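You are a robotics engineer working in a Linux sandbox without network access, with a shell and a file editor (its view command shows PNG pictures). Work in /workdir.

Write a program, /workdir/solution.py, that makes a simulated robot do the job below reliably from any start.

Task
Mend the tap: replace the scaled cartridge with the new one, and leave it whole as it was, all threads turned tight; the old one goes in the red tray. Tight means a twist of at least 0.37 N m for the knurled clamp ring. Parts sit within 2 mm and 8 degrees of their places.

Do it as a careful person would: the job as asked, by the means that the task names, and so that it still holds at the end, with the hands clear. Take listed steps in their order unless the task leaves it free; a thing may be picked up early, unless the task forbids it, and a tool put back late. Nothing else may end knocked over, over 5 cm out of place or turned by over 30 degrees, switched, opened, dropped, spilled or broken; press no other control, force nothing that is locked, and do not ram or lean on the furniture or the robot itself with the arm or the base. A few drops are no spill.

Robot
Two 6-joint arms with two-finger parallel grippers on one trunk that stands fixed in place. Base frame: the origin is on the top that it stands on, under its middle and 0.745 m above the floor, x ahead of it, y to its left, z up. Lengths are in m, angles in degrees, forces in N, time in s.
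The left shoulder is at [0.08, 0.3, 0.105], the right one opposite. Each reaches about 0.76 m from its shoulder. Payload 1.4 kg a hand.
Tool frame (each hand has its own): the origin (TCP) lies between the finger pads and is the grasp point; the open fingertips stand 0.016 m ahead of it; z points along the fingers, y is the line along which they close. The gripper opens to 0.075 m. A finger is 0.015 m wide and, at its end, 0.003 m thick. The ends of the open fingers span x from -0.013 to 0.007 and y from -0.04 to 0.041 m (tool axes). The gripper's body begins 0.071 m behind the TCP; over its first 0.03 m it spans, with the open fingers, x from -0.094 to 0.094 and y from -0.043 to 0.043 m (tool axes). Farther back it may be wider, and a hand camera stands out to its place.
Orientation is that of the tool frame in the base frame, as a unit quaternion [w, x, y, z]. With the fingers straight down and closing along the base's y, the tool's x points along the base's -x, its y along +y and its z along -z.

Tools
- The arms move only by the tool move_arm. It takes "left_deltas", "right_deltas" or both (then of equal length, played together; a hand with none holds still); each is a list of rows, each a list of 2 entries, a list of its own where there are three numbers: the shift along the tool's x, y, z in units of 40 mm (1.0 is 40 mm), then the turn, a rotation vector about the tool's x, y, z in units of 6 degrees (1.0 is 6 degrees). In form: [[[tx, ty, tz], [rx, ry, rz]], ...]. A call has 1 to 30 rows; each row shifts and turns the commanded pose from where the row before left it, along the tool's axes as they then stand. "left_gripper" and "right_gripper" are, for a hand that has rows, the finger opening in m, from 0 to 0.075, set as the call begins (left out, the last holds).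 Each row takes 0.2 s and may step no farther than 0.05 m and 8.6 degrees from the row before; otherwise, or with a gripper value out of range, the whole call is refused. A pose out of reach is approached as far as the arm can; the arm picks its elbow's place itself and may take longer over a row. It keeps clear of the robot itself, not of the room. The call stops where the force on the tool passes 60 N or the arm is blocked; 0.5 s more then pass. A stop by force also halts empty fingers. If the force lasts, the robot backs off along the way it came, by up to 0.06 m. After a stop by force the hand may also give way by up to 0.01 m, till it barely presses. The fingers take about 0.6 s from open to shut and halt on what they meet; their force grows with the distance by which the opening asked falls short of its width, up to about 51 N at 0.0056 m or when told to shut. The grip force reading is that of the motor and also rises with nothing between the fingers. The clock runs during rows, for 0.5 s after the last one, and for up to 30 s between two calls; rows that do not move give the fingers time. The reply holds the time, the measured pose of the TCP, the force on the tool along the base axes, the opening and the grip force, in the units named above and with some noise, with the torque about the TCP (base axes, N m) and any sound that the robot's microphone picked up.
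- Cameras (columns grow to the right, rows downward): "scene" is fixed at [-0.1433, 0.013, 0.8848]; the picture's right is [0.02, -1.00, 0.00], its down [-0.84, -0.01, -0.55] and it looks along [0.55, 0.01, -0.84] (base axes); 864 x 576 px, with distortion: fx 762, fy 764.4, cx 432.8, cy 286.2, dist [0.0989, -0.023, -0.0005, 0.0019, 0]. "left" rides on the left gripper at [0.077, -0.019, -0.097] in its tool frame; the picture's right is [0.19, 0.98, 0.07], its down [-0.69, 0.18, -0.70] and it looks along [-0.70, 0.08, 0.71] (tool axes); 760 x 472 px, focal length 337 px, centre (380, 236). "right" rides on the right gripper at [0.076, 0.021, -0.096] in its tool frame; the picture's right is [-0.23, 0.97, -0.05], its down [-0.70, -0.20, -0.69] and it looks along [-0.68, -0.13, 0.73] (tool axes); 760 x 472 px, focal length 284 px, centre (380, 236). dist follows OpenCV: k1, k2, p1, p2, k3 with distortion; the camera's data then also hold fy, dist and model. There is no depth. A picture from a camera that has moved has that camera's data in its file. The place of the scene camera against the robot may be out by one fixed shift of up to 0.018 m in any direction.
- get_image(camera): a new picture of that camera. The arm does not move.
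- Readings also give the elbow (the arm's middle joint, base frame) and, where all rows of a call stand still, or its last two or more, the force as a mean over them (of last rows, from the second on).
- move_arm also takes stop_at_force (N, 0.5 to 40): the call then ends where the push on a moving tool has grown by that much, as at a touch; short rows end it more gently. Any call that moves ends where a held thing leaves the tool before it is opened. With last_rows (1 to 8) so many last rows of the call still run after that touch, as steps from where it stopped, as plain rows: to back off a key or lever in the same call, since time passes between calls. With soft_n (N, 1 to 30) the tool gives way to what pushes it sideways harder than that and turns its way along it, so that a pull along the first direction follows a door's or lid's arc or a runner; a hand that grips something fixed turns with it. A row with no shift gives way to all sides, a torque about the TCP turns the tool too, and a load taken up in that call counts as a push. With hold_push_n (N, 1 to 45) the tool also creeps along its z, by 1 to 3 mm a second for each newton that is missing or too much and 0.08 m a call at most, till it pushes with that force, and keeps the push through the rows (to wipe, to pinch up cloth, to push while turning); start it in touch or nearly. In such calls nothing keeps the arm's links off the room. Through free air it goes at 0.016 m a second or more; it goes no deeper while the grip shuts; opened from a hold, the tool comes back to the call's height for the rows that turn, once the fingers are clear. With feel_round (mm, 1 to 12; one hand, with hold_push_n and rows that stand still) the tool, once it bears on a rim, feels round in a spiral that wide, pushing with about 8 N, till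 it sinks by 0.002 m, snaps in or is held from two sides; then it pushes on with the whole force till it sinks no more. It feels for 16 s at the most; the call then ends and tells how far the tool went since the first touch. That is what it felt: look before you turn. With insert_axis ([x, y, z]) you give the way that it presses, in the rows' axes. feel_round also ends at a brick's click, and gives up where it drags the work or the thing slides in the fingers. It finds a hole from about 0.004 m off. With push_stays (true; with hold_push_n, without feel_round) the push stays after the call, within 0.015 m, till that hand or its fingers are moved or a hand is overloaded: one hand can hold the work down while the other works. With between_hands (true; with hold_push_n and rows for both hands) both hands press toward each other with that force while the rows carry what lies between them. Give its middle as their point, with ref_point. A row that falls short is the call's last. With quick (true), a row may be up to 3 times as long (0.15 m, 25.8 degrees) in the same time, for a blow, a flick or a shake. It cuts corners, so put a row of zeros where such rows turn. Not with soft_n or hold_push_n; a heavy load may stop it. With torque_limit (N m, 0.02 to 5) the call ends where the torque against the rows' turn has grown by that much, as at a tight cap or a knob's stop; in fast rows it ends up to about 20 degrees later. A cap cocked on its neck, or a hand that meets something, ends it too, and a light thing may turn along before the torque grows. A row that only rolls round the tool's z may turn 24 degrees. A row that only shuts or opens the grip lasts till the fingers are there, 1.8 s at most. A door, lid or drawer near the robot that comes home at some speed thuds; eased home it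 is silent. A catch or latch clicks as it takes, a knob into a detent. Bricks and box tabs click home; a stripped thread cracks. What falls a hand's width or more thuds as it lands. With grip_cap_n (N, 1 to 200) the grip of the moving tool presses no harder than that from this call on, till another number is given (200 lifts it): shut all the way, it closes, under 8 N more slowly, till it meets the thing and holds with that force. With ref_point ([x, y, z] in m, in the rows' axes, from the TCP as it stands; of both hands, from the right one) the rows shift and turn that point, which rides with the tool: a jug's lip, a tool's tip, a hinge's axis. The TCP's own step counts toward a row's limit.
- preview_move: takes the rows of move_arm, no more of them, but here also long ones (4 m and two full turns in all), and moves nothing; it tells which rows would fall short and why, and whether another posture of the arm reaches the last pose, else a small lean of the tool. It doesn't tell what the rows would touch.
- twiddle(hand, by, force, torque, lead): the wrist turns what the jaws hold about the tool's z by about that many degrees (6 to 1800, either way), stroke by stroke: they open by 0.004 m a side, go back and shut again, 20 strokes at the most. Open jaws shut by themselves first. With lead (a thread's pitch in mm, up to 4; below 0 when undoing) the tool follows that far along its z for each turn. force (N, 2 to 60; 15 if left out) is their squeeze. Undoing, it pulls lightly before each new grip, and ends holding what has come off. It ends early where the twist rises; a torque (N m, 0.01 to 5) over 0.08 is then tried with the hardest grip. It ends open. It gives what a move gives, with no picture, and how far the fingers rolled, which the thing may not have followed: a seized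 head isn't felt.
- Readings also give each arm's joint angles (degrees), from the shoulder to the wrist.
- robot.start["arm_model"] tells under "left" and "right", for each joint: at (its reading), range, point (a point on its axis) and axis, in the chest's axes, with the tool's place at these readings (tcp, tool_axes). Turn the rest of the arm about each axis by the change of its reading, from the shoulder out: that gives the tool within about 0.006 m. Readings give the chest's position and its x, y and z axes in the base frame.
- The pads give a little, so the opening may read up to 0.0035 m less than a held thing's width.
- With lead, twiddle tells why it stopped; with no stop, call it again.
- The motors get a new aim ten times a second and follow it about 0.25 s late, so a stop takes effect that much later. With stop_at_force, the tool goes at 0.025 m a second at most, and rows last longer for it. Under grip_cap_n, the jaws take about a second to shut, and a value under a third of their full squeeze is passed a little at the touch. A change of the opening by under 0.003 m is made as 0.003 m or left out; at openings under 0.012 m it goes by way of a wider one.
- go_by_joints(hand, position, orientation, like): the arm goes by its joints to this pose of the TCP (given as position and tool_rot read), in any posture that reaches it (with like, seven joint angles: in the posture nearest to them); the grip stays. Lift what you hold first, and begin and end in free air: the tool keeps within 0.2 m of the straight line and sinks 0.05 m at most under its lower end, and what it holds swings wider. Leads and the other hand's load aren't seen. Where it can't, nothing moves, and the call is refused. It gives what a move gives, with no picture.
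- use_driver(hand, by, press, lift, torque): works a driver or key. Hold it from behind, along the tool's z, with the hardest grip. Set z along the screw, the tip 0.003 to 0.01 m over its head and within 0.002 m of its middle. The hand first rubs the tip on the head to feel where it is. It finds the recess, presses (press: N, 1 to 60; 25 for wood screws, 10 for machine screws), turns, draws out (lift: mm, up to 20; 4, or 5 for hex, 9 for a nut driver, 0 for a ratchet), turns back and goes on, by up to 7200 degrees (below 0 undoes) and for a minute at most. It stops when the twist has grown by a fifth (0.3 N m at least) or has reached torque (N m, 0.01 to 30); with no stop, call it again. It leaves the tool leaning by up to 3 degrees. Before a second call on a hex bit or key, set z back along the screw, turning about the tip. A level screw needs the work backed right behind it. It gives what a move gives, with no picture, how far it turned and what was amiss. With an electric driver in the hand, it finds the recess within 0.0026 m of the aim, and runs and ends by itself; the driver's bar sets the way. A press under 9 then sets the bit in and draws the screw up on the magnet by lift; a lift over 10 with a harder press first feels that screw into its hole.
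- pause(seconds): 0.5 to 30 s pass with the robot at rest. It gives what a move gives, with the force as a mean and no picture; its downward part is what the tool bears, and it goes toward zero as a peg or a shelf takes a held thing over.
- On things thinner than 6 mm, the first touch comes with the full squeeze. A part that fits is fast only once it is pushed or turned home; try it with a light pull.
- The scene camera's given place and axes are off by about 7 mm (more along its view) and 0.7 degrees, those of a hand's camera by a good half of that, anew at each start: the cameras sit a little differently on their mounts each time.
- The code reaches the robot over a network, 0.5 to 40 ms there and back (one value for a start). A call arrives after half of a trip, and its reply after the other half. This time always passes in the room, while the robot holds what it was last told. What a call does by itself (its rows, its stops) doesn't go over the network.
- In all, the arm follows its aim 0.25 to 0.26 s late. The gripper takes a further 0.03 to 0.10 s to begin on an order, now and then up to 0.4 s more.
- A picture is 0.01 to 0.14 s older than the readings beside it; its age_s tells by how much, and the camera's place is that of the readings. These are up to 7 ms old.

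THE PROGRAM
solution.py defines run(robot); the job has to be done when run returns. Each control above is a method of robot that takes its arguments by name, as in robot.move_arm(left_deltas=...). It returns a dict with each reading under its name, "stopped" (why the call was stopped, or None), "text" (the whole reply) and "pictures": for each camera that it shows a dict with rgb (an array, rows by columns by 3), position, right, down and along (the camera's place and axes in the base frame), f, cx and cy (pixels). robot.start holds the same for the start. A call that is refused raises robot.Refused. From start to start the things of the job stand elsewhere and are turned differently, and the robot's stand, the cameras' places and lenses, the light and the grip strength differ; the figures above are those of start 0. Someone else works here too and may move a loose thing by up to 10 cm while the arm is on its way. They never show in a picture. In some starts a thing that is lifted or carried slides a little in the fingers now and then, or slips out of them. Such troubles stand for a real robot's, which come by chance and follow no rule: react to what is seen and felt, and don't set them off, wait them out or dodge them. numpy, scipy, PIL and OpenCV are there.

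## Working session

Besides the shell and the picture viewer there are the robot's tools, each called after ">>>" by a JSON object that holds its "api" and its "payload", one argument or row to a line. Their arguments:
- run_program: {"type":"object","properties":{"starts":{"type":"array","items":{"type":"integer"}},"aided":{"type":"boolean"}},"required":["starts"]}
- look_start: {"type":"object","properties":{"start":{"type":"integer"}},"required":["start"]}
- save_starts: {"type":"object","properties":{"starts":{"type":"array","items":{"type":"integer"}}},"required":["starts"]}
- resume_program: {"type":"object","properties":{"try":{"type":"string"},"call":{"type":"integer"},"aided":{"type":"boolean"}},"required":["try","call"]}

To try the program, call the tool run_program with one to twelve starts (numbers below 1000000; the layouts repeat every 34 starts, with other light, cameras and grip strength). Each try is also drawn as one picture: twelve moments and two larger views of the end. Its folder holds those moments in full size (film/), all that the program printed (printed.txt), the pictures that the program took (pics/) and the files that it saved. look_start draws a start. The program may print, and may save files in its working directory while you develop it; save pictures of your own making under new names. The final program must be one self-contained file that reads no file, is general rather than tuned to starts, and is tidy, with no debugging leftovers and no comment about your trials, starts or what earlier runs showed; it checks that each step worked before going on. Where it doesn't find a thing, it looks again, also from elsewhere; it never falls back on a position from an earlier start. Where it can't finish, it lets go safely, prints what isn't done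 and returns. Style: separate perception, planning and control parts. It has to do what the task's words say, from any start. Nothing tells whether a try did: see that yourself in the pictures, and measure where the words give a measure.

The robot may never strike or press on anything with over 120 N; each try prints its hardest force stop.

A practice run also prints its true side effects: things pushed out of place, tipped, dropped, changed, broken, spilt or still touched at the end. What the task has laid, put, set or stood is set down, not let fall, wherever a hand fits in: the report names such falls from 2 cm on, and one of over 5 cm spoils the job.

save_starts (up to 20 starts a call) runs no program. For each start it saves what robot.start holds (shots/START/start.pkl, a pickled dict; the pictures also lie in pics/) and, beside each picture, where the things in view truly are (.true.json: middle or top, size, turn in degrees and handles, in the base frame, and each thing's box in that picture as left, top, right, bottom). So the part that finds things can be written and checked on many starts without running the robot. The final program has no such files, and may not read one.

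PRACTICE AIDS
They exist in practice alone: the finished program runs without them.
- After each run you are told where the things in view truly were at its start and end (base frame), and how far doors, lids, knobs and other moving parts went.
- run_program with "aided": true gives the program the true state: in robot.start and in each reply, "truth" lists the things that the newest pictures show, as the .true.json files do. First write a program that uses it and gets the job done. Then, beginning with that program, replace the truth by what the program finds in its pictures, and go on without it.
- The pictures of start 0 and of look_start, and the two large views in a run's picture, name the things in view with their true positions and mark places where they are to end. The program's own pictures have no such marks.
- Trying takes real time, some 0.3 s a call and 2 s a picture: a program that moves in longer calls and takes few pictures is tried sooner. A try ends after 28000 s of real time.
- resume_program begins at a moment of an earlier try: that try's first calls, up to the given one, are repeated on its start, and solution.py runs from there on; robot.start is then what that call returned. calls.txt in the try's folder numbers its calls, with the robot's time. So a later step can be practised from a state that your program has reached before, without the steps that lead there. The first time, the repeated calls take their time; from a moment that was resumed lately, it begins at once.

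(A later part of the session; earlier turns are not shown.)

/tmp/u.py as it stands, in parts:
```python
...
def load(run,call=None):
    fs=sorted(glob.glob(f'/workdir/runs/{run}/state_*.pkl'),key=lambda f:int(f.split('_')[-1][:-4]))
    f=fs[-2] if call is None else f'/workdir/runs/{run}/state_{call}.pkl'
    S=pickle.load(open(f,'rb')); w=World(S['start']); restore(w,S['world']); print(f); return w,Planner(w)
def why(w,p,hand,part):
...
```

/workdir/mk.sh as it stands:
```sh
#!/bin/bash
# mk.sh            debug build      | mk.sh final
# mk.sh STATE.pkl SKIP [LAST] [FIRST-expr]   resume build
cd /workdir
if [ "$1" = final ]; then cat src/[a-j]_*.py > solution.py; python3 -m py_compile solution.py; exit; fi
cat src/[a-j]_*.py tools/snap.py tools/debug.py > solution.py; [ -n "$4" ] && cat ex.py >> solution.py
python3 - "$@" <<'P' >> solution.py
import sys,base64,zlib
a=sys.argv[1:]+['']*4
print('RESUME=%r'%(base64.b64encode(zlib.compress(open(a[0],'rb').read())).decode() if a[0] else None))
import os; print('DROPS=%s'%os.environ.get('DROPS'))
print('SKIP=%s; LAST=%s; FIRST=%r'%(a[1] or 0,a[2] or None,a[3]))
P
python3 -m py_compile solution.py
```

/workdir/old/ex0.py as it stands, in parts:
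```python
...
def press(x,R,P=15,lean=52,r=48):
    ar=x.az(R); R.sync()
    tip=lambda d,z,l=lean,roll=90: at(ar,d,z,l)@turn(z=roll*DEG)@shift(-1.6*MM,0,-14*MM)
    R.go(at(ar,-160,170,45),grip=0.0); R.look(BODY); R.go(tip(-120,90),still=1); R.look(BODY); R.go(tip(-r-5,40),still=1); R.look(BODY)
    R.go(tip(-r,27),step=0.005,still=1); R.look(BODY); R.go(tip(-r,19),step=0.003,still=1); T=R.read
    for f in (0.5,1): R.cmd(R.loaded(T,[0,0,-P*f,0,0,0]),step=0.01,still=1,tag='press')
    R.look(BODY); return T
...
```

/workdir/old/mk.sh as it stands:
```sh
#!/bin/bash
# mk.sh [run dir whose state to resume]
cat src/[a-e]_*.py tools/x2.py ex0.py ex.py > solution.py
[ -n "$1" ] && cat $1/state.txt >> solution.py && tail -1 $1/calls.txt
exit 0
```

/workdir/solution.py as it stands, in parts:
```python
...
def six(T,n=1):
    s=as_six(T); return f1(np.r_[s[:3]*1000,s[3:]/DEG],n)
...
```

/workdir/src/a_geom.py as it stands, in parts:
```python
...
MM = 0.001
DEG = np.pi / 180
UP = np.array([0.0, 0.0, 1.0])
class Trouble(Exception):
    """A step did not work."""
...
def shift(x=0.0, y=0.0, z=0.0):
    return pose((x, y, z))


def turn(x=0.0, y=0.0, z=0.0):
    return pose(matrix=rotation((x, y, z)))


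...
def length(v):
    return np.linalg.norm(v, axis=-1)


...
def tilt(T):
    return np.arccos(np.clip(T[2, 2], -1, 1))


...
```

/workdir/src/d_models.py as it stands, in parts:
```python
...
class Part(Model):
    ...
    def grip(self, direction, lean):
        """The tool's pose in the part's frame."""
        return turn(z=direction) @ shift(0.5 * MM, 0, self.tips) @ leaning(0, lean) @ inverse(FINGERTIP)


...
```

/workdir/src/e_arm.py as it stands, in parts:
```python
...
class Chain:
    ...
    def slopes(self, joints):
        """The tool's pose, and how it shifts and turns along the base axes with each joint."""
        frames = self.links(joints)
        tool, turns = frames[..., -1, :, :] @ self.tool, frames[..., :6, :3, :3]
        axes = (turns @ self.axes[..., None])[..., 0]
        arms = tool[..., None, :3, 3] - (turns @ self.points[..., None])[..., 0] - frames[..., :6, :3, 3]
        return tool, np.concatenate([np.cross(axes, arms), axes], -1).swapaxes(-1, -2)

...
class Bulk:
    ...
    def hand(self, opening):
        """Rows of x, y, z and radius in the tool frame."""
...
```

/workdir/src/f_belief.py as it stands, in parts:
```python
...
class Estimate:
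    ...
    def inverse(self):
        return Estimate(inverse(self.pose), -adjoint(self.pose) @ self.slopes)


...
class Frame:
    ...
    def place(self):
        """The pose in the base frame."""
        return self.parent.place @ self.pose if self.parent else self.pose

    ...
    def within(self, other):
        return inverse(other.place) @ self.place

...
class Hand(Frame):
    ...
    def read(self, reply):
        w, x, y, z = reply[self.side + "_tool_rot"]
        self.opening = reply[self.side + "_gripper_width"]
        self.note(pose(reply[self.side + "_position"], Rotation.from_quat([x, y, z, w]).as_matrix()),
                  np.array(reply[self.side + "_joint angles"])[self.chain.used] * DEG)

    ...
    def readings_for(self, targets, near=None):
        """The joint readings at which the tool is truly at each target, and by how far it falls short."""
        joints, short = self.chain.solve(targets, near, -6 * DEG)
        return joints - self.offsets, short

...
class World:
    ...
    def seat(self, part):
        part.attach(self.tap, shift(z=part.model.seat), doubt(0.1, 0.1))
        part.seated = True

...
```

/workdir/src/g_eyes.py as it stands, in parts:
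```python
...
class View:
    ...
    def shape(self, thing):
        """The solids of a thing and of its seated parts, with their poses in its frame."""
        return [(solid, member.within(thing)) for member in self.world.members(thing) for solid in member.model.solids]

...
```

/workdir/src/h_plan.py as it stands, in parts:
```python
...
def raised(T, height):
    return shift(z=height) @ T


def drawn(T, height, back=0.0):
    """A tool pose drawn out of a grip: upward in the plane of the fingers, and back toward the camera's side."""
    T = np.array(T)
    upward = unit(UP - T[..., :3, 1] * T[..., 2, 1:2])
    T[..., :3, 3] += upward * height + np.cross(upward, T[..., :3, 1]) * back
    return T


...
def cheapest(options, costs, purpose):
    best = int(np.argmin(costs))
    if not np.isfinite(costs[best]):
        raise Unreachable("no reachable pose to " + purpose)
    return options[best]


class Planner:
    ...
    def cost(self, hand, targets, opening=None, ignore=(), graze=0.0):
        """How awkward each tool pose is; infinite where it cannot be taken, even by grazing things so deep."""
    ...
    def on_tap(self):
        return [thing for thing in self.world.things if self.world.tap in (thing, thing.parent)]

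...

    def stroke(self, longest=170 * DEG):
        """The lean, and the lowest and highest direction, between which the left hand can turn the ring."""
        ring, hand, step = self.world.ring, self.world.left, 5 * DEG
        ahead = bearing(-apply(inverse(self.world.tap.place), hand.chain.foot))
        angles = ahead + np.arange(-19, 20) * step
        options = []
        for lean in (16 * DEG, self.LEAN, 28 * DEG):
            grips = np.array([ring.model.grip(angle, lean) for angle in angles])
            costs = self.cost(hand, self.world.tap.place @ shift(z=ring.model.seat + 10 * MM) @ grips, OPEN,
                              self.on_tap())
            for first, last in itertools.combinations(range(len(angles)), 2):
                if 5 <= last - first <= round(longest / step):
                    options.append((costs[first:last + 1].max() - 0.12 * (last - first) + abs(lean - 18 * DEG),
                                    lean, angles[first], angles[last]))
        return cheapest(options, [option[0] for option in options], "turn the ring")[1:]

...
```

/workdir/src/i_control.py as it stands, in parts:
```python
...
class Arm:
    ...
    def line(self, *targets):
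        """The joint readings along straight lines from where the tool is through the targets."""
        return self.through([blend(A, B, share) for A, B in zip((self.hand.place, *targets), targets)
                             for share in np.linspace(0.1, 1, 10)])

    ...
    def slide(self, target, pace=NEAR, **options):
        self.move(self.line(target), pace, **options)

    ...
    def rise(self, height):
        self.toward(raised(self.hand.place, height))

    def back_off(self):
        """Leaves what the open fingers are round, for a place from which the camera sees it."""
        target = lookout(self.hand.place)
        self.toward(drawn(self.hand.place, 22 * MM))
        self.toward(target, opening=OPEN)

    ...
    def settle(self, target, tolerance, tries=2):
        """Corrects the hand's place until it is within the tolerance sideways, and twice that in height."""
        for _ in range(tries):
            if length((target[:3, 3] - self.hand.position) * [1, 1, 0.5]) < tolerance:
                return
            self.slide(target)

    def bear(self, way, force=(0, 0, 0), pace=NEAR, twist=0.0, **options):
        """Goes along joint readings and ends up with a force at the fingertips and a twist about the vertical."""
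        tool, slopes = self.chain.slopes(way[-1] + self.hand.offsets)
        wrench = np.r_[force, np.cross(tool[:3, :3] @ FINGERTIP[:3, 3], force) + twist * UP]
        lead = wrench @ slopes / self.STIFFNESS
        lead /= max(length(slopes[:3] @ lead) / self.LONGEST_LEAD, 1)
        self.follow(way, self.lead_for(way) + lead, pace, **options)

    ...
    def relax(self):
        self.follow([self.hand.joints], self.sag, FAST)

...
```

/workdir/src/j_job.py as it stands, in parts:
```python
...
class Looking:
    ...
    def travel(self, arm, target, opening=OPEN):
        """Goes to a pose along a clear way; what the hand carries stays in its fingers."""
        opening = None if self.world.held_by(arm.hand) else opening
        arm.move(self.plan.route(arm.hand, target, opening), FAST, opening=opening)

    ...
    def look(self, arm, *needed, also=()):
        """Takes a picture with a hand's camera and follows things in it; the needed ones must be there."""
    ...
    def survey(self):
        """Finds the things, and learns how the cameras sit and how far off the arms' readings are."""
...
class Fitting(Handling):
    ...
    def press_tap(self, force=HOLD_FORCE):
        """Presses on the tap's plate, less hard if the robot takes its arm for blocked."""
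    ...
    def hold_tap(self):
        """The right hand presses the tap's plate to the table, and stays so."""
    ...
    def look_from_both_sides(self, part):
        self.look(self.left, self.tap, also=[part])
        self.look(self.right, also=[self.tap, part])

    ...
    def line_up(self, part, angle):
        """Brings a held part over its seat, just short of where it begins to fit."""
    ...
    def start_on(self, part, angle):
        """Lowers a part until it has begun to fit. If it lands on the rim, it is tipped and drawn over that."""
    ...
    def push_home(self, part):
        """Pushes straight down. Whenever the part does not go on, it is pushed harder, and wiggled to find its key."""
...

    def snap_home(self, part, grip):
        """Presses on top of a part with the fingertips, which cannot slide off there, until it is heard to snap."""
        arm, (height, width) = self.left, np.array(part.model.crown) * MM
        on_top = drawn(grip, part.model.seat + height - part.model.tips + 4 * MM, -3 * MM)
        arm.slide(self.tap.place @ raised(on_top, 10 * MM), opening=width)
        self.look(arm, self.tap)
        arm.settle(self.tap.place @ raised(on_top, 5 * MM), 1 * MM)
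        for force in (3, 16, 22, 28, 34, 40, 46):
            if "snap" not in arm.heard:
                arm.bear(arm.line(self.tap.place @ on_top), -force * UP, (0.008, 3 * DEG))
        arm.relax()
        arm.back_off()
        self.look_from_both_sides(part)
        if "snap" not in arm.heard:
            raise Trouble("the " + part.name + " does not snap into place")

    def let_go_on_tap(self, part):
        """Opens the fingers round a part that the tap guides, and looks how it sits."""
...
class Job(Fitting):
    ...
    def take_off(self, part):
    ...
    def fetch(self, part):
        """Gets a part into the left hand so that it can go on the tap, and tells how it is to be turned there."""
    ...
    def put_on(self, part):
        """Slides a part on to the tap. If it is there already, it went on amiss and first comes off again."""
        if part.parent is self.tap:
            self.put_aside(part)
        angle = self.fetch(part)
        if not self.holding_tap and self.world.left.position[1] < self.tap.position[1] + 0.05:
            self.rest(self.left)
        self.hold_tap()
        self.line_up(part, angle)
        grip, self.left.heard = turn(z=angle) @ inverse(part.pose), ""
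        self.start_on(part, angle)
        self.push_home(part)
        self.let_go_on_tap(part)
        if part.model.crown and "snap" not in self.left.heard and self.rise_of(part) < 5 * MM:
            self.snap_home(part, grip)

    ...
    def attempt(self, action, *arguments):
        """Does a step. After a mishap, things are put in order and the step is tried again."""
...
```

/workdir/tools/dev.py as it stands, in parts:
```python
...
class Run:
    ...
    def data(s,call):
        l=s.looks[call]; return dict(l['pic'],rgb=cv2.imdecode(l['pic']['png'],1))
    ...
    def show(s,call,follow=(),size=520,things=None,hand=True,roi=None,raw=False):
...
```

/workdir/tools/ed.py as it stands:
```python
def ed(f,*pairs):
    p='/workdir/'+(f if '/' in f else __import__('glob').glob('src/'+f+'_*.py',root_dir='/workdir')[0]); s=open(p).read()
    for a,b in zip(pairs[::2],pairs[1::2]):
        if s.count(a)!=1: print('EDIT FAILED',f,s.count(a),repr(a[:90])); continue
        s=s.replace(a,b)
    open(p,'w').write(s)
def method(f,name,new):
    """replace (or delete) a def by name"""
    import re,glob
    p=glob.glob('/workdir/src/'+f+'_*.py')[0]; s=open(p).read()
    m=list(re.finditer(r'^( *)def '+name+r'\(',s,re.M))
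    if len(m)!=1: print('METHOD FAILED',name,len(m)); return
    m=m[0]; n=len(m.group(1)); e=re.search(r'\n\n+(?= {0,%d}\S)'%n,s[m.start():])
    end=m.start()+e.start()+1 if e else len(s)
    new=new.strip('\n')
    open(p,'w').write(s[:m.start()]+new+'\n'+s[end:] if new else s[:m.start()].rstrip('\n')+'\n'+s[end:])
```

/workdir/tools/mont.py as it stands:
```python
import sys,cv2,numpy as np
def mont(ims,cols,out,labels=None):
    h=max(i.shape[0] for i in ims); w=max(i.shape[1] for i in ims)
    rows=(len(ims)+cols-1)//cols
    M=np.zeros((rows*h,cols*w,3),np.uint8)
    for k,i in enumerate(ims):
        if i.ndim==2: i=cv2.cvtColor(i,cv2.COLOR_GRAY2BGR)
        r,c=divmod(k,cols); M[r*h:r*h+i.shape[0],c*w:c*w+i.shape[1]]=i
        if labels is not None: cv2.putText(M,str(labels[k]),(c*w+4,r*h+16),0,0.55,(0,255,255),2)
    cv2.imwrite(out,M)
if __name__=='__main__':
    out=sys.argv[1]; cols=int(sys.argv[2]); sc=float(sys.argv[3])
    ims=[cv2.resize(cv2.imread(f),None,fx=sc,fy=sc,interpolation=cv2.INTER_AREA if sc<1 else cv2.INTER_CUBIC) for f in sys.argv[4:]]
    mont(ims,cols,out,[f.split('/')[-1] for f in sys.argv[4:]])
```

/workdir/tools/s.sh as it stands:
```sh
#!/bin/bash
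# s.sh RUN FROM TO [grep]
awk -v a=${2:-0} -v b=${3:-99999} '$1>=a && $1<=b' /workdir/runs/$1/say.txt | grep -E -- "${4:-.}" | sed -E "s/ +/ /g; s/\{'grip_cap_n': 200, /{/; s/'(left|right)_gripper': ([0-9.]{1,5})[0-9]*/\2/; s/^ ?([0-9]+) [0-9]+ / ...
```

```bash
cd /workdir && W=150 tools/s.sh 035_start107 327 339 | cut -c1-150; ls runs/035_start107 | grep state | tr '\n' ' '; cat > /tmp/v.py <<'E'
exec(open('/workdir/tools/dev.py').read())
ims=[]
for n,c in (('035_start107',345),('035_start116',375),('035_start102',364)):
    r=Run(n); ims.append(r.show(c,follow=['tap'],things=['lever'],size=480,raw=True))
H=max(i.shape[0] for i in ims); cv2.imwrite('/tmp/a.png',np.hstack([np.pad(i,((0,H-i.shape[0]),(0,0),(0,0))) for i in ims]))
E
export OMP_NUM_THREADS=1 OPENBLAS_NUM_THREADS=1; python3 /tmp/v.py 2>&1 | cut -c1-270; c=$(grep 'force on the tool' runs/025_start14/say.txt | head -1 | awk '{print $1}'); W=150 tools/s.sh 025_start14 $((c-6)) $((c))
```

```text
327 see l tap 0.55/0.55 n374 d[-0.5 0 -0.2 0 0.1 -0.0] err[12 -6 2 -1]
327 see l lever 0.50/0.50 n274 d[0 -0.1 0 -0.1 0 0.0] held[2.9 0.3 19.4 -0.4 21.8 -0.1] ontap[3.6 2.3 18.4 -3.6 3.4 -0.1] TRUE[4 1 18 0 0 0]
328 see r tap 0.38/0.36 n699 d[0.1 0.2 0.2 0 0 -0.0] err[12 -6 2 -1]
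328 see r lever None n0 d[0.0 0 0 0.0 0 -0.0] held[2.9 0.3 19.4 -0.4 21.8 -0.1] ontap[3.6 2.3 18.4 -3.6 3.4 -0.1] TRUE[4 1 18 0 0 0]
329 l 4 [252.5 193.6 164.7] w37.4 g57 F [2 -0 2] Tz0.01 
329 bear miss [-0.6 0.7 0.2 0.2 0.2 0.1] ontap[1.4 1.4 12.6 -3.7 3.7 0.1]
330 l 9 [251.7 198.2 163.1] w37.4 g56 F [1 -2 2] Tz0.00 
330 bear miss [1.2 2.3 0.6 0.4 -0.9 0.2] ontap[-3.3 0.6 11.2 -2.7 4.1 0.2]
331 l 5 [251.9 197.2 154.8] w37.4 g56 F [2 -2 2] Tz-0.01 
331 bear miss [2.1 1.0 -2.9 1.1 0 0.4] ontap[-1.7 1.9 4.3 -0.1 1.1 0.4]
331 >push_home lever
332 l 3 [252.3 196.8 150.7] w37.4 g56 F [2 -1 6] Tz0.04 
332 bear miss [0.4 -0.4 0.2 -0.4 -0.3 -0.0] ontap[-1.3 2.4 0.3 0.2 0.7 0.4]
333 l 1 [252.0 196.0 150.9] w37.4 g56 F [-1 -0 3] Tz-0.03 
333 bear miss [0.1 -1.2 0.5 -0.4 -0.3 -0.2] ontap[-0.4 2.2 0.5 0.1 0.7 0.2]
334 l 3 [252.1 196.5 150.6] w37.4 g56 F [-0 2 7] Tz0.03 
334 bear miss [0.2 -0.7 0.1 -0.2 -0.2 0.2] ontap[-1.0 2.2 0.1 0 0.9 0.6]
335 l 3 [252.2 197.0 150.3] w37.4 g56 F [-0 0 11] Tz0.01 
335 bear miss [0.3 -0.2 -0.2 0.2 0.2 0.0] ontap[-1.6 2.1 -0.3 -0.4 1.2 0.4]
336 l 3 [251.6 196.6 149.9] w37.4 g56 F [1 0 16] Tz-0.01 
336 bear miss [-0.3 -0.6 -0.3 -0.1 -0.2 -0.1] ontap[-1.0 1.7 -0.6 0.1 1.0 0.3]
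337 l 2 [250.9 197.5 148.0] w37.4 g56 F [0 1 17] Tz-0.03 
337 bear miss [-0.9 0.2 -2.0 0.4 0.6 -0.1] ontap[-2.0 0.7 -2.8 -0.8 1.4 0.3]
337 >let_go_on_tap lever
338 l 3 [252.6 195.2 151.0] w37.4 g56 F [-0 1 1] Tz-0.03 
339 l 1 {0.056} [252.6 195.4 151.0] w57.3 g0 F [-0 -0 1] Tz0.00 
state_0.pkl state_11.pkl state_110.pkl state_138.pkl state_140.pkl state_146.pkl state_161.pkl state_168.pkl state_184.pkl state_192.pkl state_203.pkl state_213.pkl state_266.pkl state_281.pkl state_289.pkl state_296.pkl state_307.pkl state_315.pkl state_323.pkl state_351.pkl state_376.pkl state_384.pkl state_392.pkl state_40.pkl state_416.pkl state_423.pkl state_63.pkl 308 r 2 [378.0 54.2 24.3] w0.0 g40 F [-3 1 18] Tz0.13 
308 bear miss [36.1 -9.0 0.1 -2.1 -7.1 -6.0] 
309 l 2 [333.6 101.6 124.0] w48.6 g50 F [6 -1 0] Tz0.35 
309 bear miss [-5.5 1.3 0.3 0.1 1.5 2.1] 
310 r 1 [377.2 53.2 23.0] w0.0 g40 F [-1 2 19] Tz0.16 
310 bear miss [35.4 -9.9 -1.3 -2.3 -7.0 -6.0] 
311 l 1 [333.6 101.7 123.9] w48.6 g50 F [6 -1 -0] Tz0.42 
311 bear miss [-5.6 1.3 0.2 0.3 1.4 2.5] 
312 r 1 [382.6 52.7 23.6] w0.0 g39 F [-2 0 20] Tz0.10 
312 bear miss [40.4 -11.5 0.8 -2.2 -8.1 -6.8] 
313 l 1 [333.3 101.7 123.8] w48.6 g50 F [3 -1 0] Tz0.60 
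313 bear miss [-5.9 1.2 0.1 0.2 1.6 3.0] 
314 r 3 [409.5 44.1 18.2] w0.0 g0 F [1 1 0] Tz0.02 !! stopped in row 3 (right hand): the force on the tool passed its limit at 60 N (the readings are 
```

View /tmp/a.png

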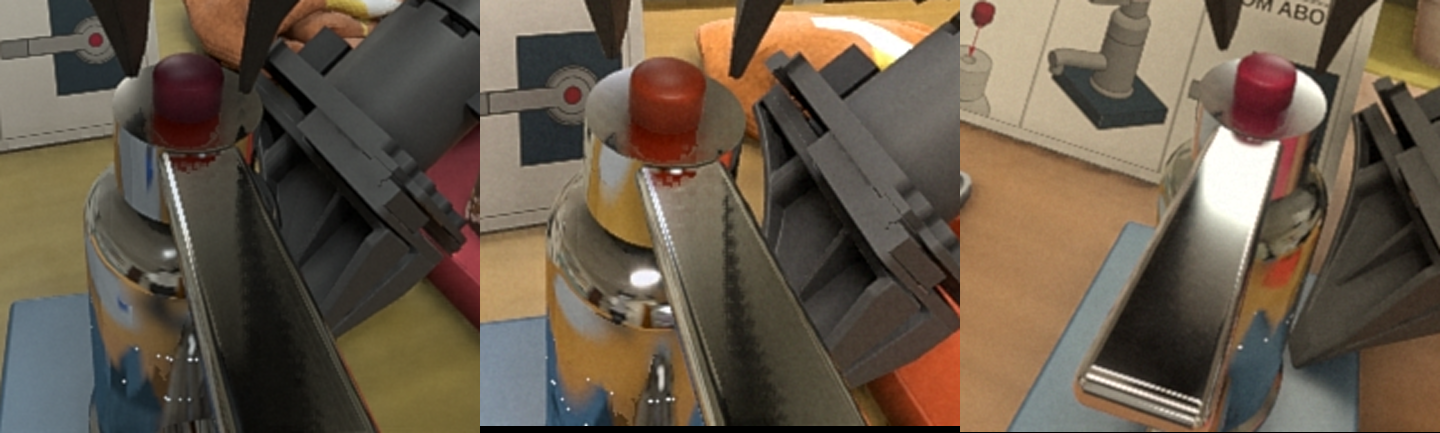

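```bash
cd /workdir && cat > /tmp/e.py <<'E'
exec(open('/workdir/tools/ed.py').read())
ed('h','''    def stroke(self, longest''','''    def press(self, part):
        """The left tool's pose on the tap with the fingertips on a part's crown, such that the wrist bears little."""
        hand, model, (height, width) = self.world.left, part.model, np.array(part.model.crown) * MM
        grips = [model.grip(angle * DEG, lean * DEG) for angle in range(0, 360, 10) for lean in (16, 22, 28, 36)]
        options = drawn(grips, model.seat + height - model.tips + 4 * MM, -3 * MM)
        targets = raised(self.world.tap.place @ options, 12 * MM)
        levers = hand.chain.slopes(hand.readings_for(targets)[0])[1][:, 2, 3:]
        costs = self.cost(hand, targets, width, self.on_tap()) + 50 * length(levers)
        return cheapest(options, costs, "press on the " + part.name)

    def stroke(self, longest''')
method('j','snap_home','''
    def snap_home(self, part):
        """Presses on top of a part with the fingertips, which cannot slide off there, until it is heard to snap."""
        arm, on_top = self.left, self.plan.press(part)
        self.travel(arm, self.tap.place @ raised(on_top, 12 * MM), part.model.crown[1] * MM)
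        self.look(arm, self.tap)
        arm.settle(self.tap.place @ raised(on_top, 5 * MM), 1 * MM)
        with contextlib.suppress(Stopped):
            for force in (3, 16, 22, 28, 34, 40, 45, 50):
                if "snap" not in arm.heard:
                    arm.bear(arm.line(self.tap.place @ on_top), -force * UP, (0.008, 3 * DEG))
        arm.relax()
        arm.back_off()
        self.look_from_both_sides(part)
        if "snap" not in arm.heard:
            raise Trouble("the " + part.name + " does not snap into place")
''')
ed('j','''        grip, self.left.heard = turn(z=angle) @ inverse(part.pose), ""''','''        self.left.heard = ""''','self.snap_home(part, grip)','self.snap_home(part)')
E
python3 /tmp/e.py; cat > ex.py <<'E'
def ex(j):
    w=j.world; arm=j.left; part=w.lever; rng=np.random.default_rng(1); res={}
    for rep in range(10):
        for width,dz in ((25,0),(19.5,0),(0,11.3)):
            on_top=shift(*rng.normal(size=2)*0.7*MM,dz*MM)@j.plan.press(part)
            on_top=turn(z=rng.uniform(-30,30)*DEG)@on_top
            j.press_tap()
            arm.slide(j.tap.place@raised(on_top,14*MM-dz*MM*.6),opening=width*MM); j.look(arm,j.tap)
            arm.settle(j.tap.place@raised(on_top,5*MM),1*MM); out='ok'
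            try:
                for force in (3,16,28,38):
                    arm.bear(arm.line(j.tap.place@on_top),-force*UP,(0.008,3*DEG))
                arm.relax()
            except Stopped: out='STOP%d'%force
            arm.rise(16*MM-dz*MM*.8); res.setdefault(width,[]).append(out)
    print(res)
E
./mk.sh runs/035_start107/state_416.pkl 10 "" "[('x',ex,j)]"
```

```text
(no output)
```

>>> {"api": "resume_program", "payload": {
  "try": "035_start107",
  "call": 416,
  "aided": true
}}

```text
start 107: the program ran to its end; ended at 910 s after 308 calls; force stops 1, the hardest at 60 N; side effects: none; picture: runs/036_start107/film.png
truly, at the start (base frame, m): spare basin mixer middle [0.219, 0.19, 0.054], turned -95.0 degrees; new cartridge middle [0.185, 0.355, 0.032], turned -102.0 degrees; dome cover middle [0.251, 0.187, 0.115], turned -95.0 degrees; mixer lever middle [0.218, 0.19, 0.151], turned -95.0 degrees; lever plug middle [0.251, 0.187, 0.161], turned -95.0 degrees; red tray top [0.315, -0.016, -0.002], turned -78.0 degrees; mixer leaflet middle [0.526, 0.36, 0.127], turned -89.0 degrees; grey spares tray middle [0.27, 0.4, 0.0], turned -85.0 degrees; red tray middle [0.315, -0.016, 0.008], turned -78.0 degrees; orange t-shirt middle [0.543, 0.004, 0.016], its own corners (two of the hem, then the upper outer ends) [[0.591, 0.031, -0.003], [0.54, -0.002, -0.004], [0.506, 0.063, -0.005], [0.596, -0.107, -0.004]], the middle of its top edge [0.501, -0.034, -0.004], 22% lying open
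truly, at the end (base frame, m): spare basin mixer middle [0.219, 0.19, 0.054], turned -95.0 degrees; dome cover middle [0.251, 0.187, 0.115], turned -95.0 degrees; mixer lever middle [0.218, 0.19, 0.151], turned -95.0 degrees; lever plug middle [0.251, 0.187, 0.161], turned -95.0 degrees; scaled cartridge middle [0.313, -0.014, 0.032], turned -140.0 degrees; red tray top [0.315, -0.016, -0.002], turned -78.0 degrees; grey spares tray middle [0.27, 0.4, 0.0], turned -85.0 degrees; mixer leaflet middle [0.526, 0.36, 0.127], turned -89.0 degrees; red tray middle [0.315, -0.016, 0.008], turned -78.0 degrees
{25: ['ok', 'ok', 'ok', 'ok', 'ok', 'ok', 'ok', 'ok', 'ok', 'ok'], 19.5: ['ok', 'ok', 'ok', 'ok', 'ok', 'ok', 'ok', 'ok', 'ok', 'ok'], 0: ['ok', 'ok', 'ok', 'ok', 'ok', 'ok', 'ok', 'ok', 'ok', 'ok']}
The tap is mended.
```

```bash
cd /workdir; cat > ex.py <<'E'
def ex(j):
    w=j.world; arm=j.left; part=w.lever; res={}
    j.survey()
    def cycle(width,dz):
        j.take_off(part); angle=j.fetch(part); j.hold_tap(); j.line_up(part,angle); arm.heard=''
        j.start_on(part,angle); part.model.push=(6,8); j.push_home(part); j.let_go_on_tap(part)
        out='grip'
        if 'snap' not in arm.heard:
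            on_top=shift(0,0,dz*MM)@j.plan.press(part)
            j.travel(arm,j.tap.place@raised(on_top,12*MM-dz*MM*.4),width*MM); j.look(arm,j.tap)
            arm.settle(j.tap.place@raised(on_top,5*MM),1*MM)
            try:
                for force in (3,16,22,28,34,40,45,50):
                    if 'snap' not in arm.heard:
                        arm.bear(arm.line(j.tap.place@on_top),-force*UP,(0.008,3*DEG)); out='%d/%.0f'%(force,arm.reply['left_wrist_force'][2])
            except Stopped: out='STOP%d'%force
            if 'snap' not in arm.heard: out+='NOSNAP'
            arm.relax(); arm.back_off(); j.look_from_both_sides(part)
        res.setdefault(width,[]).append(out); w.seat(part); w.left.troubled.clear()
    try:
        for rep in range(6):
            for v in ((25,0),(0,11.3)): j.attempt(cycle,*v)
    finally: print(res)
E
./mk.sh "" 10 "" "[('x',ex,j)]"
```

```text
(no output)
```

>>> {"api": "run_program", "payload": {
  "starts": [102,103,107,116],
  "aided": true
}}

```text
start 102: the program ran to its end; ended at 1036 s after 863 calls; force stops 0; side effects: none; picture: runs/037_start102/film.png
truly, at the start (base frame, m): spare basin mixer middle [0.307, 0.074, 0.055], turned -125.0 degrees; new cartridge middle [0.359, 0.284, 0.033], turned -17.0 degrees; dome cover middle [0.333, 0.056, 0.115], turned -125.0 degrees; mixer lever middle [0.306, 0.075, 0.152], turned -125.0 degrees; lever plug middle [0.333, 0.056, 0.162], turned -125.0 degrees; red tray top [0.148, -0.054, -0.001], turned -131.0 degrees; grey spares tray middle [0.431, 0.299, 0.001], turned -123.0 degrees; orange t-shirt middle [0.337, -0.19, 0.017], its own corners (two of the hem, then the upper outer ends) [[0.39, -0.205, -0.002], [0.33, -0.192,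 -0.004], [0.352, -0.121, -0.004], [0.296, -0.306, -0.004]], the middle of its top edge [0.279, -0.187, -0.003], 22% lying open; mixer leaflet middle [0.59, 0.073, 0.127], turned -128.0 degrees; red tray middle [0.148, -0.054, 0.009], turned -131.0 degrees
truly, at the end (base frame, m): spare basin mixer middle [0.307, 0.074, 0.055], turned -125.0 degrees; new cartridge middle [0.359, 0.284, 0.033], turned -17.0 degrees; dome cover middle [0.333, 0.055, 0.115], turned -125.0 degrees; mixer lever middle [0.306, 0.075, 0.152], turned -126.0 degrees; lever plug middle [0.333, 0.055, 0.161], turned -126.0 degrees; red tray top [0.148, -0.054, -0.001], turned -131.0 degrees; grey spares tray middle [0.431, 0.299, 0.001], turned -123.0 degrees; orange t-shirt middle [0.337, -0.19, 0.016], its own corners (two of the hem, then the upper outer ends) [[0.39, -0.204, -0.002], [0.33, -0.192, -0.004], [0.352, -0.122, -0.004], [0.296, -0.305, -0.004]], the middle of its top edge [0.28, -0.187, -0.004], 22% lying open; red tray middle [0.148, -0.054, 0.009], turned -131.0 degrees; mixer leaflet middle [0.59, 0.073, 0.127], turned -128.0 degrees
{25: ['40/32', '40/30', '40/30', '40/31', '40/32', '40/31'], 0: ['40/30', '34/24', '40/29', '34/27', '34/26', '40/33']}
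The tap is mended.

start 103: the program ran to its end; ended at 1636 s after 678 calls; force stops 0; side effects: none; picture: runs/037_start103/film.png
truly, at the start (base frame, m): spare basin mixer middle [0.229, 0.077, 0.053], turned -103.0 degrees; new cartridge middle [0.17, 0.27, 0.031], turned 84.0 degrees; dome cover middle [0.26, 0.07, 0.113], turned -103.0 degrees; mixer lever middle [0.228, 0.078, 0.15], turned -103.0 degrees; lever plug middle [0.26, 0.07, 0.16], turned -103.0 degrees; red tray top [0.276, -0.106, -0.003], turned -90.0 degrees; mixer leaflet middle [0.527, 0.263, 0.125], turned -92.0 degrees; grey spares tray middle [0.267, 0.294, -0.001], turned -94.0 degrees; orange t-shirt middle [0.524, -0.137, 0.015], its own corners (two of the hem, then the upper outer ends) [[0.573, -0.112, -0.004], [0.52, -0.143, -0.006], [0.489, -0.077, -0.006], [0.572, -0.25, -0.006]], the middle of its top edge [0.48, -0.174, -0.005], 22% lying open; red tray middle [0.276, -0.106, 0.007], turned -90.0 degrees
truly, at the end (base frame, m): spare basin mixer middle [0.229, 0.078, 0.053], turned -103.0 degrees; new cartridge middle [0.17, 0.27, 0.031], turned 84.0 degrees; knurled clamp ring middle [0.26, 0.071, 0.111], turned 49.0 degrees; dome cover middle [0.26, 0.071, 0.113], turned -103.0 degrees; mixer lever middle [0.274, 0.035, 0.032], turned -158.0 degrees; lever plug middle [0.301, 0.057, 0.036], turned -160.0 degrees; scaled cartridge middle [0.259, 0.071, 0.113], turned -102.0 degrees; red tray top [0.276, -0.106, -0.003], turned -90.0 degrees; grey spares tray middle [0.267, 0.294, -0.001], turned -94.0 degrees; mixer leaflet middle [0.527, 0.263, 0.125], turned -92.0 degrees; red tray middle [0.276, -0.106, 0.007], turned -90.0 degrees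; orange t-shirt middle [0.524, -0.137, 0.015], its own corners (two of the hem, then the upper outer ends) [[0.573, -0.112, -0.004], [0.52, -0.143, -0.006], [0.489, -0.077, -0.006], [0.572, -0.25, -0.006]], the middle of its top edge [0.48, -0.174, -0.005], 22% lying open
le: no reachable pose to grip the lever
Trouble: no reachable pose to grip the lever
Trouble: no reachable pose to grip the lever
Trouble: no reachable pose to grip the lever
Trouble: no reachable pose to grip the lever
Trouble: no reachable pose to grip the lever
Trouble: no reachable pose to grip the lever
Trouble: no reachable pose to grip the lever
{}
Trouble: no reachable pose to grip the lever
Trouble: no reachable pose to grip the lever
Trouble: no reachable pose to grip the lever
Trouble: no reachable pose to grip the lever
Trouble: no reachable pose to grip the lever
Trouble: no reachable pose to grip the lever
Trouble: no reachable pose to grip the lever
Trouble: no reachable pose to grip the lever
Trouble: no reachable pose to grip the lever
{}
Trouble: no reachable pose to grip the lever
Trouble: no reachable pose to grip the lever
Trouble: no reachable pose to grip the lever
Trouble: no reachable pose to grip the lever
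Trouble: no reachable pose to grip the lever
Trouble: no reachable pose to grip the lever
Trouble: no reachable pose to grip the lever
Trouble: no reachable pose to grip the lever
Trouble: no reachable pose to grip the lever
{}
Trouble: no reachable pose to grip the lever
Trouble: no reachable pose to grip the lever
Trouble: no reachable pose to grip the lever
Trouble: no reachable pose to grip the lever
Trouble: no reachable pose to grip the lever
Trouble: no reachable pose to grip the lever
Trouble: no reachable pose to grip the lever
Trouble: no reachable pose to grip the lever
Trouble: no reachable pose to grip the lever
{}
Trouble: no reachable pose to grip the lever
Trouble: no reachable pose to grip the lever
Trouble: no reachable pose to grip the lever
Trouble: no reachable pose to grip the lever
Trouble: no reachable pose to grip the lever
Trouble: no reachable pose to grip the lever
Trouble: no reachable pose to grip the lever
Trouble: no reachable pose to grip the lever
Trouble: no reachable pose to grip the lever
{}
Trouble: no reachable pose to grip the lever
Trouble: no reachable pose to grip the lever
Trouble: no reachable pose to grip the lever
Trouble: no reachable pose to grip the lever
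Trouble: no reachable pose to grip the lever
Trouble: no reachable pose to grip the lever
Trouble: no reachable pose to grip the lever
Trouble: no reachable pose to grip the lever
Trouble: no reachable pose to grip the lever
{}
Trouble: no reachable pose to grip the lever
Stopped: no reachable pose to grip the lever
Not done: x

start 107: the program ran to its end; ended at 835 s after 763 calls; force stops 0; side effects: none; picture: runs/037_start107/film.png
truly, at the start (base frame, m): spare basin mixer middle [0.219, 0.19, 0.054], turned -95.0 degrees; new cartridge middle [0.185, 0.355, 0.032], turned -102.0 degrees; dome cover middle [0.251, 0.187, 0.115], turned -95.0 degrees; mixer lever middle [0.218, 0.19, 0.151], turned -95.0 degrees; lever plug middle [0.251, 0.187, 0.161], turned -95.0 degrees; red tray top [0.315, -0.016, -0.002], turned -78.0 degrees; mixer leaflet middle [0.526, 0.36, 0.127], turned -89.0 degrees; grey spares tray middle [0.27, 0.4, 0.0], turned -85.0 degrees; red tray middle [0.315, -0.016, 0.008], turned -78.0 degrees; orange t-shirt middle [0.543, 0.004, 0.016], its own corners (two of the hem, then the upper outer ends) [[0.591, 0.031, -0.003], [0.54, -0.002, -0.004], [0.506, 0.063, -0.005], [0.596, -0.107, -0.004]], the middle of its top edge [0.501, -0.034, -0.004], 22% lying open
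truly, at the end (base frame, m): spare basin mixer middle [0.219, 0.19, 0.054], turned -95.0 degrees; new cartridge middle [0.185, 0.355, 0.032], turned -102.0 degrees; dome cover middle [0.251, 0.187, 0.115], turned -95.0 degrees; mixer lever middle [0.218, 0.19, 0.151], turned -95.0 degrees; lever plug middle [0.251, 0.187, 0.161], turned -96.0 degrees; red tray top [0.315, -0.016, -0.002], turned -78.0 degrees; grey spares tray middle [0.27, 0.4, 0.0], turned -85.0 degrees; mixer leaflet middle [0.526, 0.36, 0.127], turned -89.0 degrees; red tray middle [0.315, -0.016, 0.008], turned -78.0 degrees
{25: ['22/17', '16/13', '22/20', '22/19', '22/19', '22/21'], 0: ['22/20', '50/44NOSNAP', '22/18', '22/19', '16/14', '22/18']}
The tap is mended.

start 116: the program ran to its end; ended at 744 s after 682 calls; force stops 0; side effects: none; picture: runs/037_start116/film.png
truly, at the start (base frame, m): spare basin mixer middle [0.308, 0.1, 0.052], turned -88.0 degrees; new cartridge middle [0.17, 0.32, 0.03], turned 154.0 degrees; dome cover middle [0.34, 0.101, 0.112], turned -88.0 degrees; mixer lever middle [0.307, 0.1, 0.149], turned -88.0 degrees; lever plug middle [0.34, 0.101, 0.158], turned -88.0 degrees; red tray top [0.357, -0.066, -0.004], turned -80.0 degrees; mixer leaflet middle [0.535, 0.294, 0.124], turned -83.0 degrees; grey spares tray middle [0.261, 0.355, -0.002], turned -85.0 degrees; red tray middle [0.357, -0.066, 0.006], turned -80.0 degrees; orange t-shirt middle [0.563, -0.073, 0.013], its own corners (two of the hem, then the upper outer ends) [[0.611, -0.045, -0.005], [0.56, -0.079, -0.007], [0.525, -0.014, -0.007], [0.617, -0.183, -0.007]], the middle of its top edge [0.521, -0.112, -0.007], 22% lying open
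truly, at the end (base frame, m): spare basin mixer middle [0.308, 0.1, 0.052], turned -88.0 degrees; new cartridge middle [0.17, 0.32, 0.03], turned 154.0 degrees; dome cover middle [0.34, 0.101, 0.112], turned -88.0 degrees; mixer lever middle [0.307, 0.099, 0.149], turned -87.0 degrees; lever plug middle [0.34, 0.101, 0.158], turned -87.0 degrees; red tray top [0.357, -0.066, -0.004], turned -80.0 degrees; grey spares tray middle [0.261, 0.355, -0.002], turned -85.0 degrees; mixer leaflet middle [0.535, 0.294, 0.124], turned -83.0 degrees; red tray middle [0.357, -0.066, 0.006], turned -80.0 degrees
{25: ['34/27', '34/26', '34/28', '28/25', '34/27', '34/27'], 0: ['34/26', '34/26', '34/25', '28/24', '28/22', '34/28']}
The tap is mended.
```

```bash
cd /workdir; grep '!!' runs/037_start103/say.txt | sed -E 's/ +/ /g' | cut -c1-130 | uniq -f2 | head -5; c=$(grep '!!' runs/037_start103/say.txt | head -1 | awk '{print $1}'); W=150 tools/s.sh 037_start103 $((c-7)) $((c)); ls runs/037_start103 | grep state | sort -t_ -k2 -n | head -8 | tr '\n' ' '; W=150 tools/s.sh 037_start103 $c $((c+30)) 'lever'
```

```text
 439 473 . move l 2 [284.2 55.2 212.9] w0.0 g35 F [0 -0 -0] Tz0.04 !! stopped in row 2 (left hand): the held thing left the tool; 
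 441 474 !! TROUBLE Dropped the lever slipped out of the fingers
 498 794 !! TROUBLE Trouble the lever cannot be found
 601 1498 !! TROUBLE Unreachable no reachable pose to grip the lever
432 l 1 {0.0} [264.0 77.3 154.4] w37.2 g51 F [-1 0 -0] Tz0.01 
432 >pull_off lever
433 l 2 [264.2 77.3 155.1] w37.2 g51 F [2 -4 -0] Tz-0.03 
433 bear [0 0 4] miss [0.2 0 0.7 -0.3 -0.2 -0.0] ontap[0.1 0.3 0.7 0.1 -0.4 -0.1]
434 l 1 [263.4 76.6 155.2] w37.2 g51 F [1 -1 -5] Tz-0.08 
434 bear [0 0 7] miss [-0.6 -0.7 0.1 -0.2 -0.2 -0.0] ontap[0.8 -0.3 0.8 0.1 -0.3 -0.1]
435 l 1 [264.5 77.1 155.4] w37.2 g51 F [-4 1 -11] Tz0.06 
435 bear [0 0 10] miss [0.5 -0.2 0.2 -0.3 -0.2 -0.0] ontap[0.2 0.7 1.0 0.1 -0.4 -0.1]
436 l 1 [263.7 75.8 155.5] w37.2 g51 F [-1 4 -15] Tz-0.18 
436 bear [0 0 13] miss [-0.2 -1.5 0.1 -0.3 -0.3 -0.0] ontap[1.6 0.2 1.1 0.2 -0.4 -0.1]
437 l 1 [264.2 76.2 155.7] w37.2 g51 F [-0 1 -16] Tz0.00 
437 bear [0 0 16] miss [0.3 -1.1 0.2 -0.4 -0.2 -0.0] ontap[1.1 0.6 1.3 0.2 -0.5 -0.1]
438 l 1 [264.7 76.9 156.0] w37.2 g51 F [-3 4 -21] Tz0.12 
438 bear [0 0 19] miss [0.8 -0.3 0.3 -0.4 -0.2 0.1] ontap[0.3 1.0 1.6 0.2 -0.6 0.0]
439 l 2 [284.2 55.2 212.9] w0.0 g35 F [0 -0 -0] Tz0.04 !! stopped in row 2 (left hand): the held thing left the tool; the commanded pose is now the me
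state_0.pkl state_11.pkl state_31.pkl state_32.pkl state_40.pkl state_72.pkl state_87.pkl state_88.pkl 441 !! TROUBLE Dropped the lever slipped out of the fingers
445 >seek lever _ 0.25
445 >inspect lever
451 search scene lever 0.30 [456 -105 23 -14 134 13]
451 see s lever 0.41/0.41 n229 d[0.5 0.3 2.4 0.6 -0.5 0.0] err[171 -109 13 -176]
451 >inspect lever
453 search right lever 0.22 [465 -133 23 -18 141 20]
455 search right lever 0.23 [463 -111 4 18 98 3]
458 search left lever 0.59 [310 28 30 -72 -55 -26]
458 see l lever 0.58/0.58 n189 d[0.6 0 0.5 0.1 -0.1 1.8] err[24 24 22 127]
458 >inspect lever
460 search left lever 0.35 [309 34 33 -53 -62 -79]
460 see l lever 0.36/0.37 n186 d[-0.4 -0.4 0.6 -1.1 1.1 2.9] err[22 30 25 66]
462 search left lever 0.38 [280 81 22 22 21 70]
462 see l lever 0.42/0.58 n121 d[-20.2 8.5 12.3 6.2 3.4 9.9] ontap[0.4 12.6 -91.7 5.2 -52.3 -166.3] TRUE[59 41 -126 0 0 -55]
464 search left lever 0.52 [311 28 29 -66 -63 -36]
464 see l lever 0.59/0.59 n172 d[-0.1 0 -0.4 -0.3 -0.8 -1.0] err[25 24 21 112]
466 search left lever 0.61 [311 28 31 -39 -86 -67]
466 see l lever 0.64/0.58 n121 d[-0.3 0 -0.1 0 0.2 -0.0] err[25 24 23 73]
467 search scene lever 0.30 [457 -107 23 -14 135 13]
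467 see s lever 0.41/0.40 n229 d[0.4 0.1 1.9 0.3 -0.4 0.0] err[171 -110 13 -177]
467 >inspect lever
```

```bash
cd /workdir && grep -E '^ 439 ' runs/037_start103/say.txt | cut -c150-420; for d in runs/037_start* runs/035_start* runs/031_start* runs/026_start*; do awk -v n=$(basename $d) 'BEGIN{printf "%s:", n} />pull_off lever/{on=1} on&&/\. move/{if($0~/pop/)p=1; if($0~/!!/){printf " DROP(pop%d,%s)",p,last; on=0;p=0}; g=$0; sub(/.* g/,"",g); sub(/ .*/,"",g)} on&&/bear/{f=$0; sub(/.*bear \[0 0 /,"",f); sub(/\].*/,"",f); last=f; if(p==1){F=f;p=2}} on&&/see l lever/{m=$0; sub(/.*held\[/,"",m); split(m,b," "); printf " %s/g%s(%s %s)",F,g,b[3],b[5]; on=0;p=0} END{print ""}' $d/say.txt; done
```

```text
anded pose is now the measured one ## heard: pop | stopped in row 2 (left hand): the held thing left the tool; the commanded pose is now the measured one
037_start102: 18/g50(21.4 20.7) 24/g51(22.5 21.8) 24/g51(20.3 21.0) 21/g51(22.3 21.2) 24/g51(21.8 18.9) 24/g51(21.7 21.6) 24/g51(22.5 20.9) 24/g51(22.2 20.1) 24/g51(21.5 21.2) 21/g51(21.8 21.0) 21/g51(22.5 21.6) 24/g51(22.8 21.0)
037_start103: 19/g51(20.4 21.4) 19/g51(20.2 22.3) 22/g51(21.9 22.0) 22/g51(21.6 22.1) 19/g51(20.7 22.2) 22/g50(21.8 22.2) 22/g51(19.8 21.8) DROP(pop1,19)
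037_start107: 16/g56(22.1 21.4) 22/g56(22.4 22.0) 22/g56(21.2 22.0) 22/g56(22.2 22.1) 22/g55(22.0 17.1) 25/g56(23.1 22.0) 22/g56(22.2 21.9) 22/g56(23.3 22.0) 22/g56(21.8 21.6) 22/g55(22.2 21.3) 22/g56(21.9 21.8) 22/g56(22.5 21.6)
037_start116: 21/g51(21.2 22.3) 21/g52(19.9 22.1) 21/g52(22.7 21.4) 21/g53(21.6 21.8) 21/g52(23.1 21.3) 24/g52(21.1 22.4) 22/g52(20.8 22.2) 18/g52(21.7 21.4) 21/g52(21.1 21.9) 24/g52(22.4 21.5) 21/g52(21.8 22.4) 21/g52(22.1 22.5)
035_start102: 24/g51(22.1 20.7) 23/g51(20.0 38.6) 23/g51(20.0 39.7)
035_start103: 22/g51(19.6 21.6)
035_start104: 10/g50(19.4 22.6)
035_start105: 18/g55(21.6 21.8)
035_start106: 21/g51(20.0 21.9)
035_start107: 16/g56(21.7 21.6) 19/g56(21.6 30.0)
035_start116: 21/g52(21.0 22.0) 21/g52(21.4 30.3)
035_start117: 21/g50(19.8 21.2)
035_start126: 21/g53(21.1 21.2)
035_start127: 18/g57(20.8 22.0)
035_start128: 7/g49(21.2 22.3)
035_start129: 18/g50(20.4 21.8)
031_start40: 16/g58(21.2 30.5)
031_start41: 18/g52(19.7 21.0)
031_start42: 19/g60(19.3 19.6)
031_start43: 15/g57(20.7 21.3)
031_start44: 21/g52(20.4 20.9)
031_start45: 16/g0(see lever)
031_start46: 19/g60(20.9 21.3)
031_start47: 19/g58(21.3 22.2)
026_start16: 21/g59(21.8 22.1)
026_start17: 13/g58(21.5 21.3)
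026_start18: 13/g60(21.3 20.8)
026_start19: 19/g53(22.0 21.6)
026_start20: 16/g55(20.5 21.6)
026_start21: 18/g51(20.5 21.7)
026_start22: 22/g56(23.3 22.1)
026_start23: 13/g54(21.2 21.9)
```

```bash
cd /workdir && cat > /tmp/v.py <<'E'
exec(open('/tmp/u.py').read().split("if __name__")[0])
print(sorted(int(f.split('_')[-1][:-4]) for f in glob.glob('/workdir/runs/037_start103/state_*'))[-8:])
w,p=load('037_start103',601); part=w.lever; print(six(part.within(w.tap)),tilt(part.place)/DEG,part.within(w.tap)[:3,:3].T)
for h in w.hands: print(h.side); why(w,p,h,part)
r=Run('037_start103'); ims=[]
for c in (458,460,464,466):
    im=r.data(c)['rgb'][::-1,::-1,::-1]; ims.append(im[100:,130:630])
cv2.imwrite('/tmp/a.png',np.vstack([np.hstack(ims[:2]),np.hstack(ims[2:])]))
E
export OMP_NUM_THREADS=1 OPENBLAS_NUM_THREADS=1; python3 /tmp/v.py 2>&1 | grep -v ' 0 0$' | cut -c1-170
```

```text
[643, 645, 654, 656, 665, 667, 676, 678]
/workdir/runs/037_start103/state_601.pkl
[26.0 58.1 41.5 40.7 -77.7 13.8] 87.38004255485843 [[ 0.23 -0.24  0.94]
 [-0.55  0.77  0.33]
 [-0.81 -0.59  0.05]]
left
  0.004900000000000001 0.008 15 0
  0.004900000000000001 0.005 15 0
  0.004900000000000001 0.002 15 3 3 clear -18.3 narrow -18.3 look 0 both 0 {'tap': -13.5}
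  0.004900000000000001 0.0 15 12 11 clear -9.7 narrow -5.6 look 0 both 0 {'tap': 4.3}
  0.004900000000000001 -0.004 15 15 14 clear -8.4 narrow -4.4 look 1 both 0 {'tap': 5.0}
right
  0.004900000000000001 0.008 15 0
  0.004900000000000001 0.005 15 0
  0.004900000000000001 0.002 15 3 0
  0.004900000000000001 0.0 15 12 3 clear -24.1 narrow -22.5 look 0 both 0 {'dome': -18.8}
  0.004900000000000001 -0.004 15 15 6 clear -16.0 narrow -12.4 look 1 both 0 {'tap': -8.7}
```

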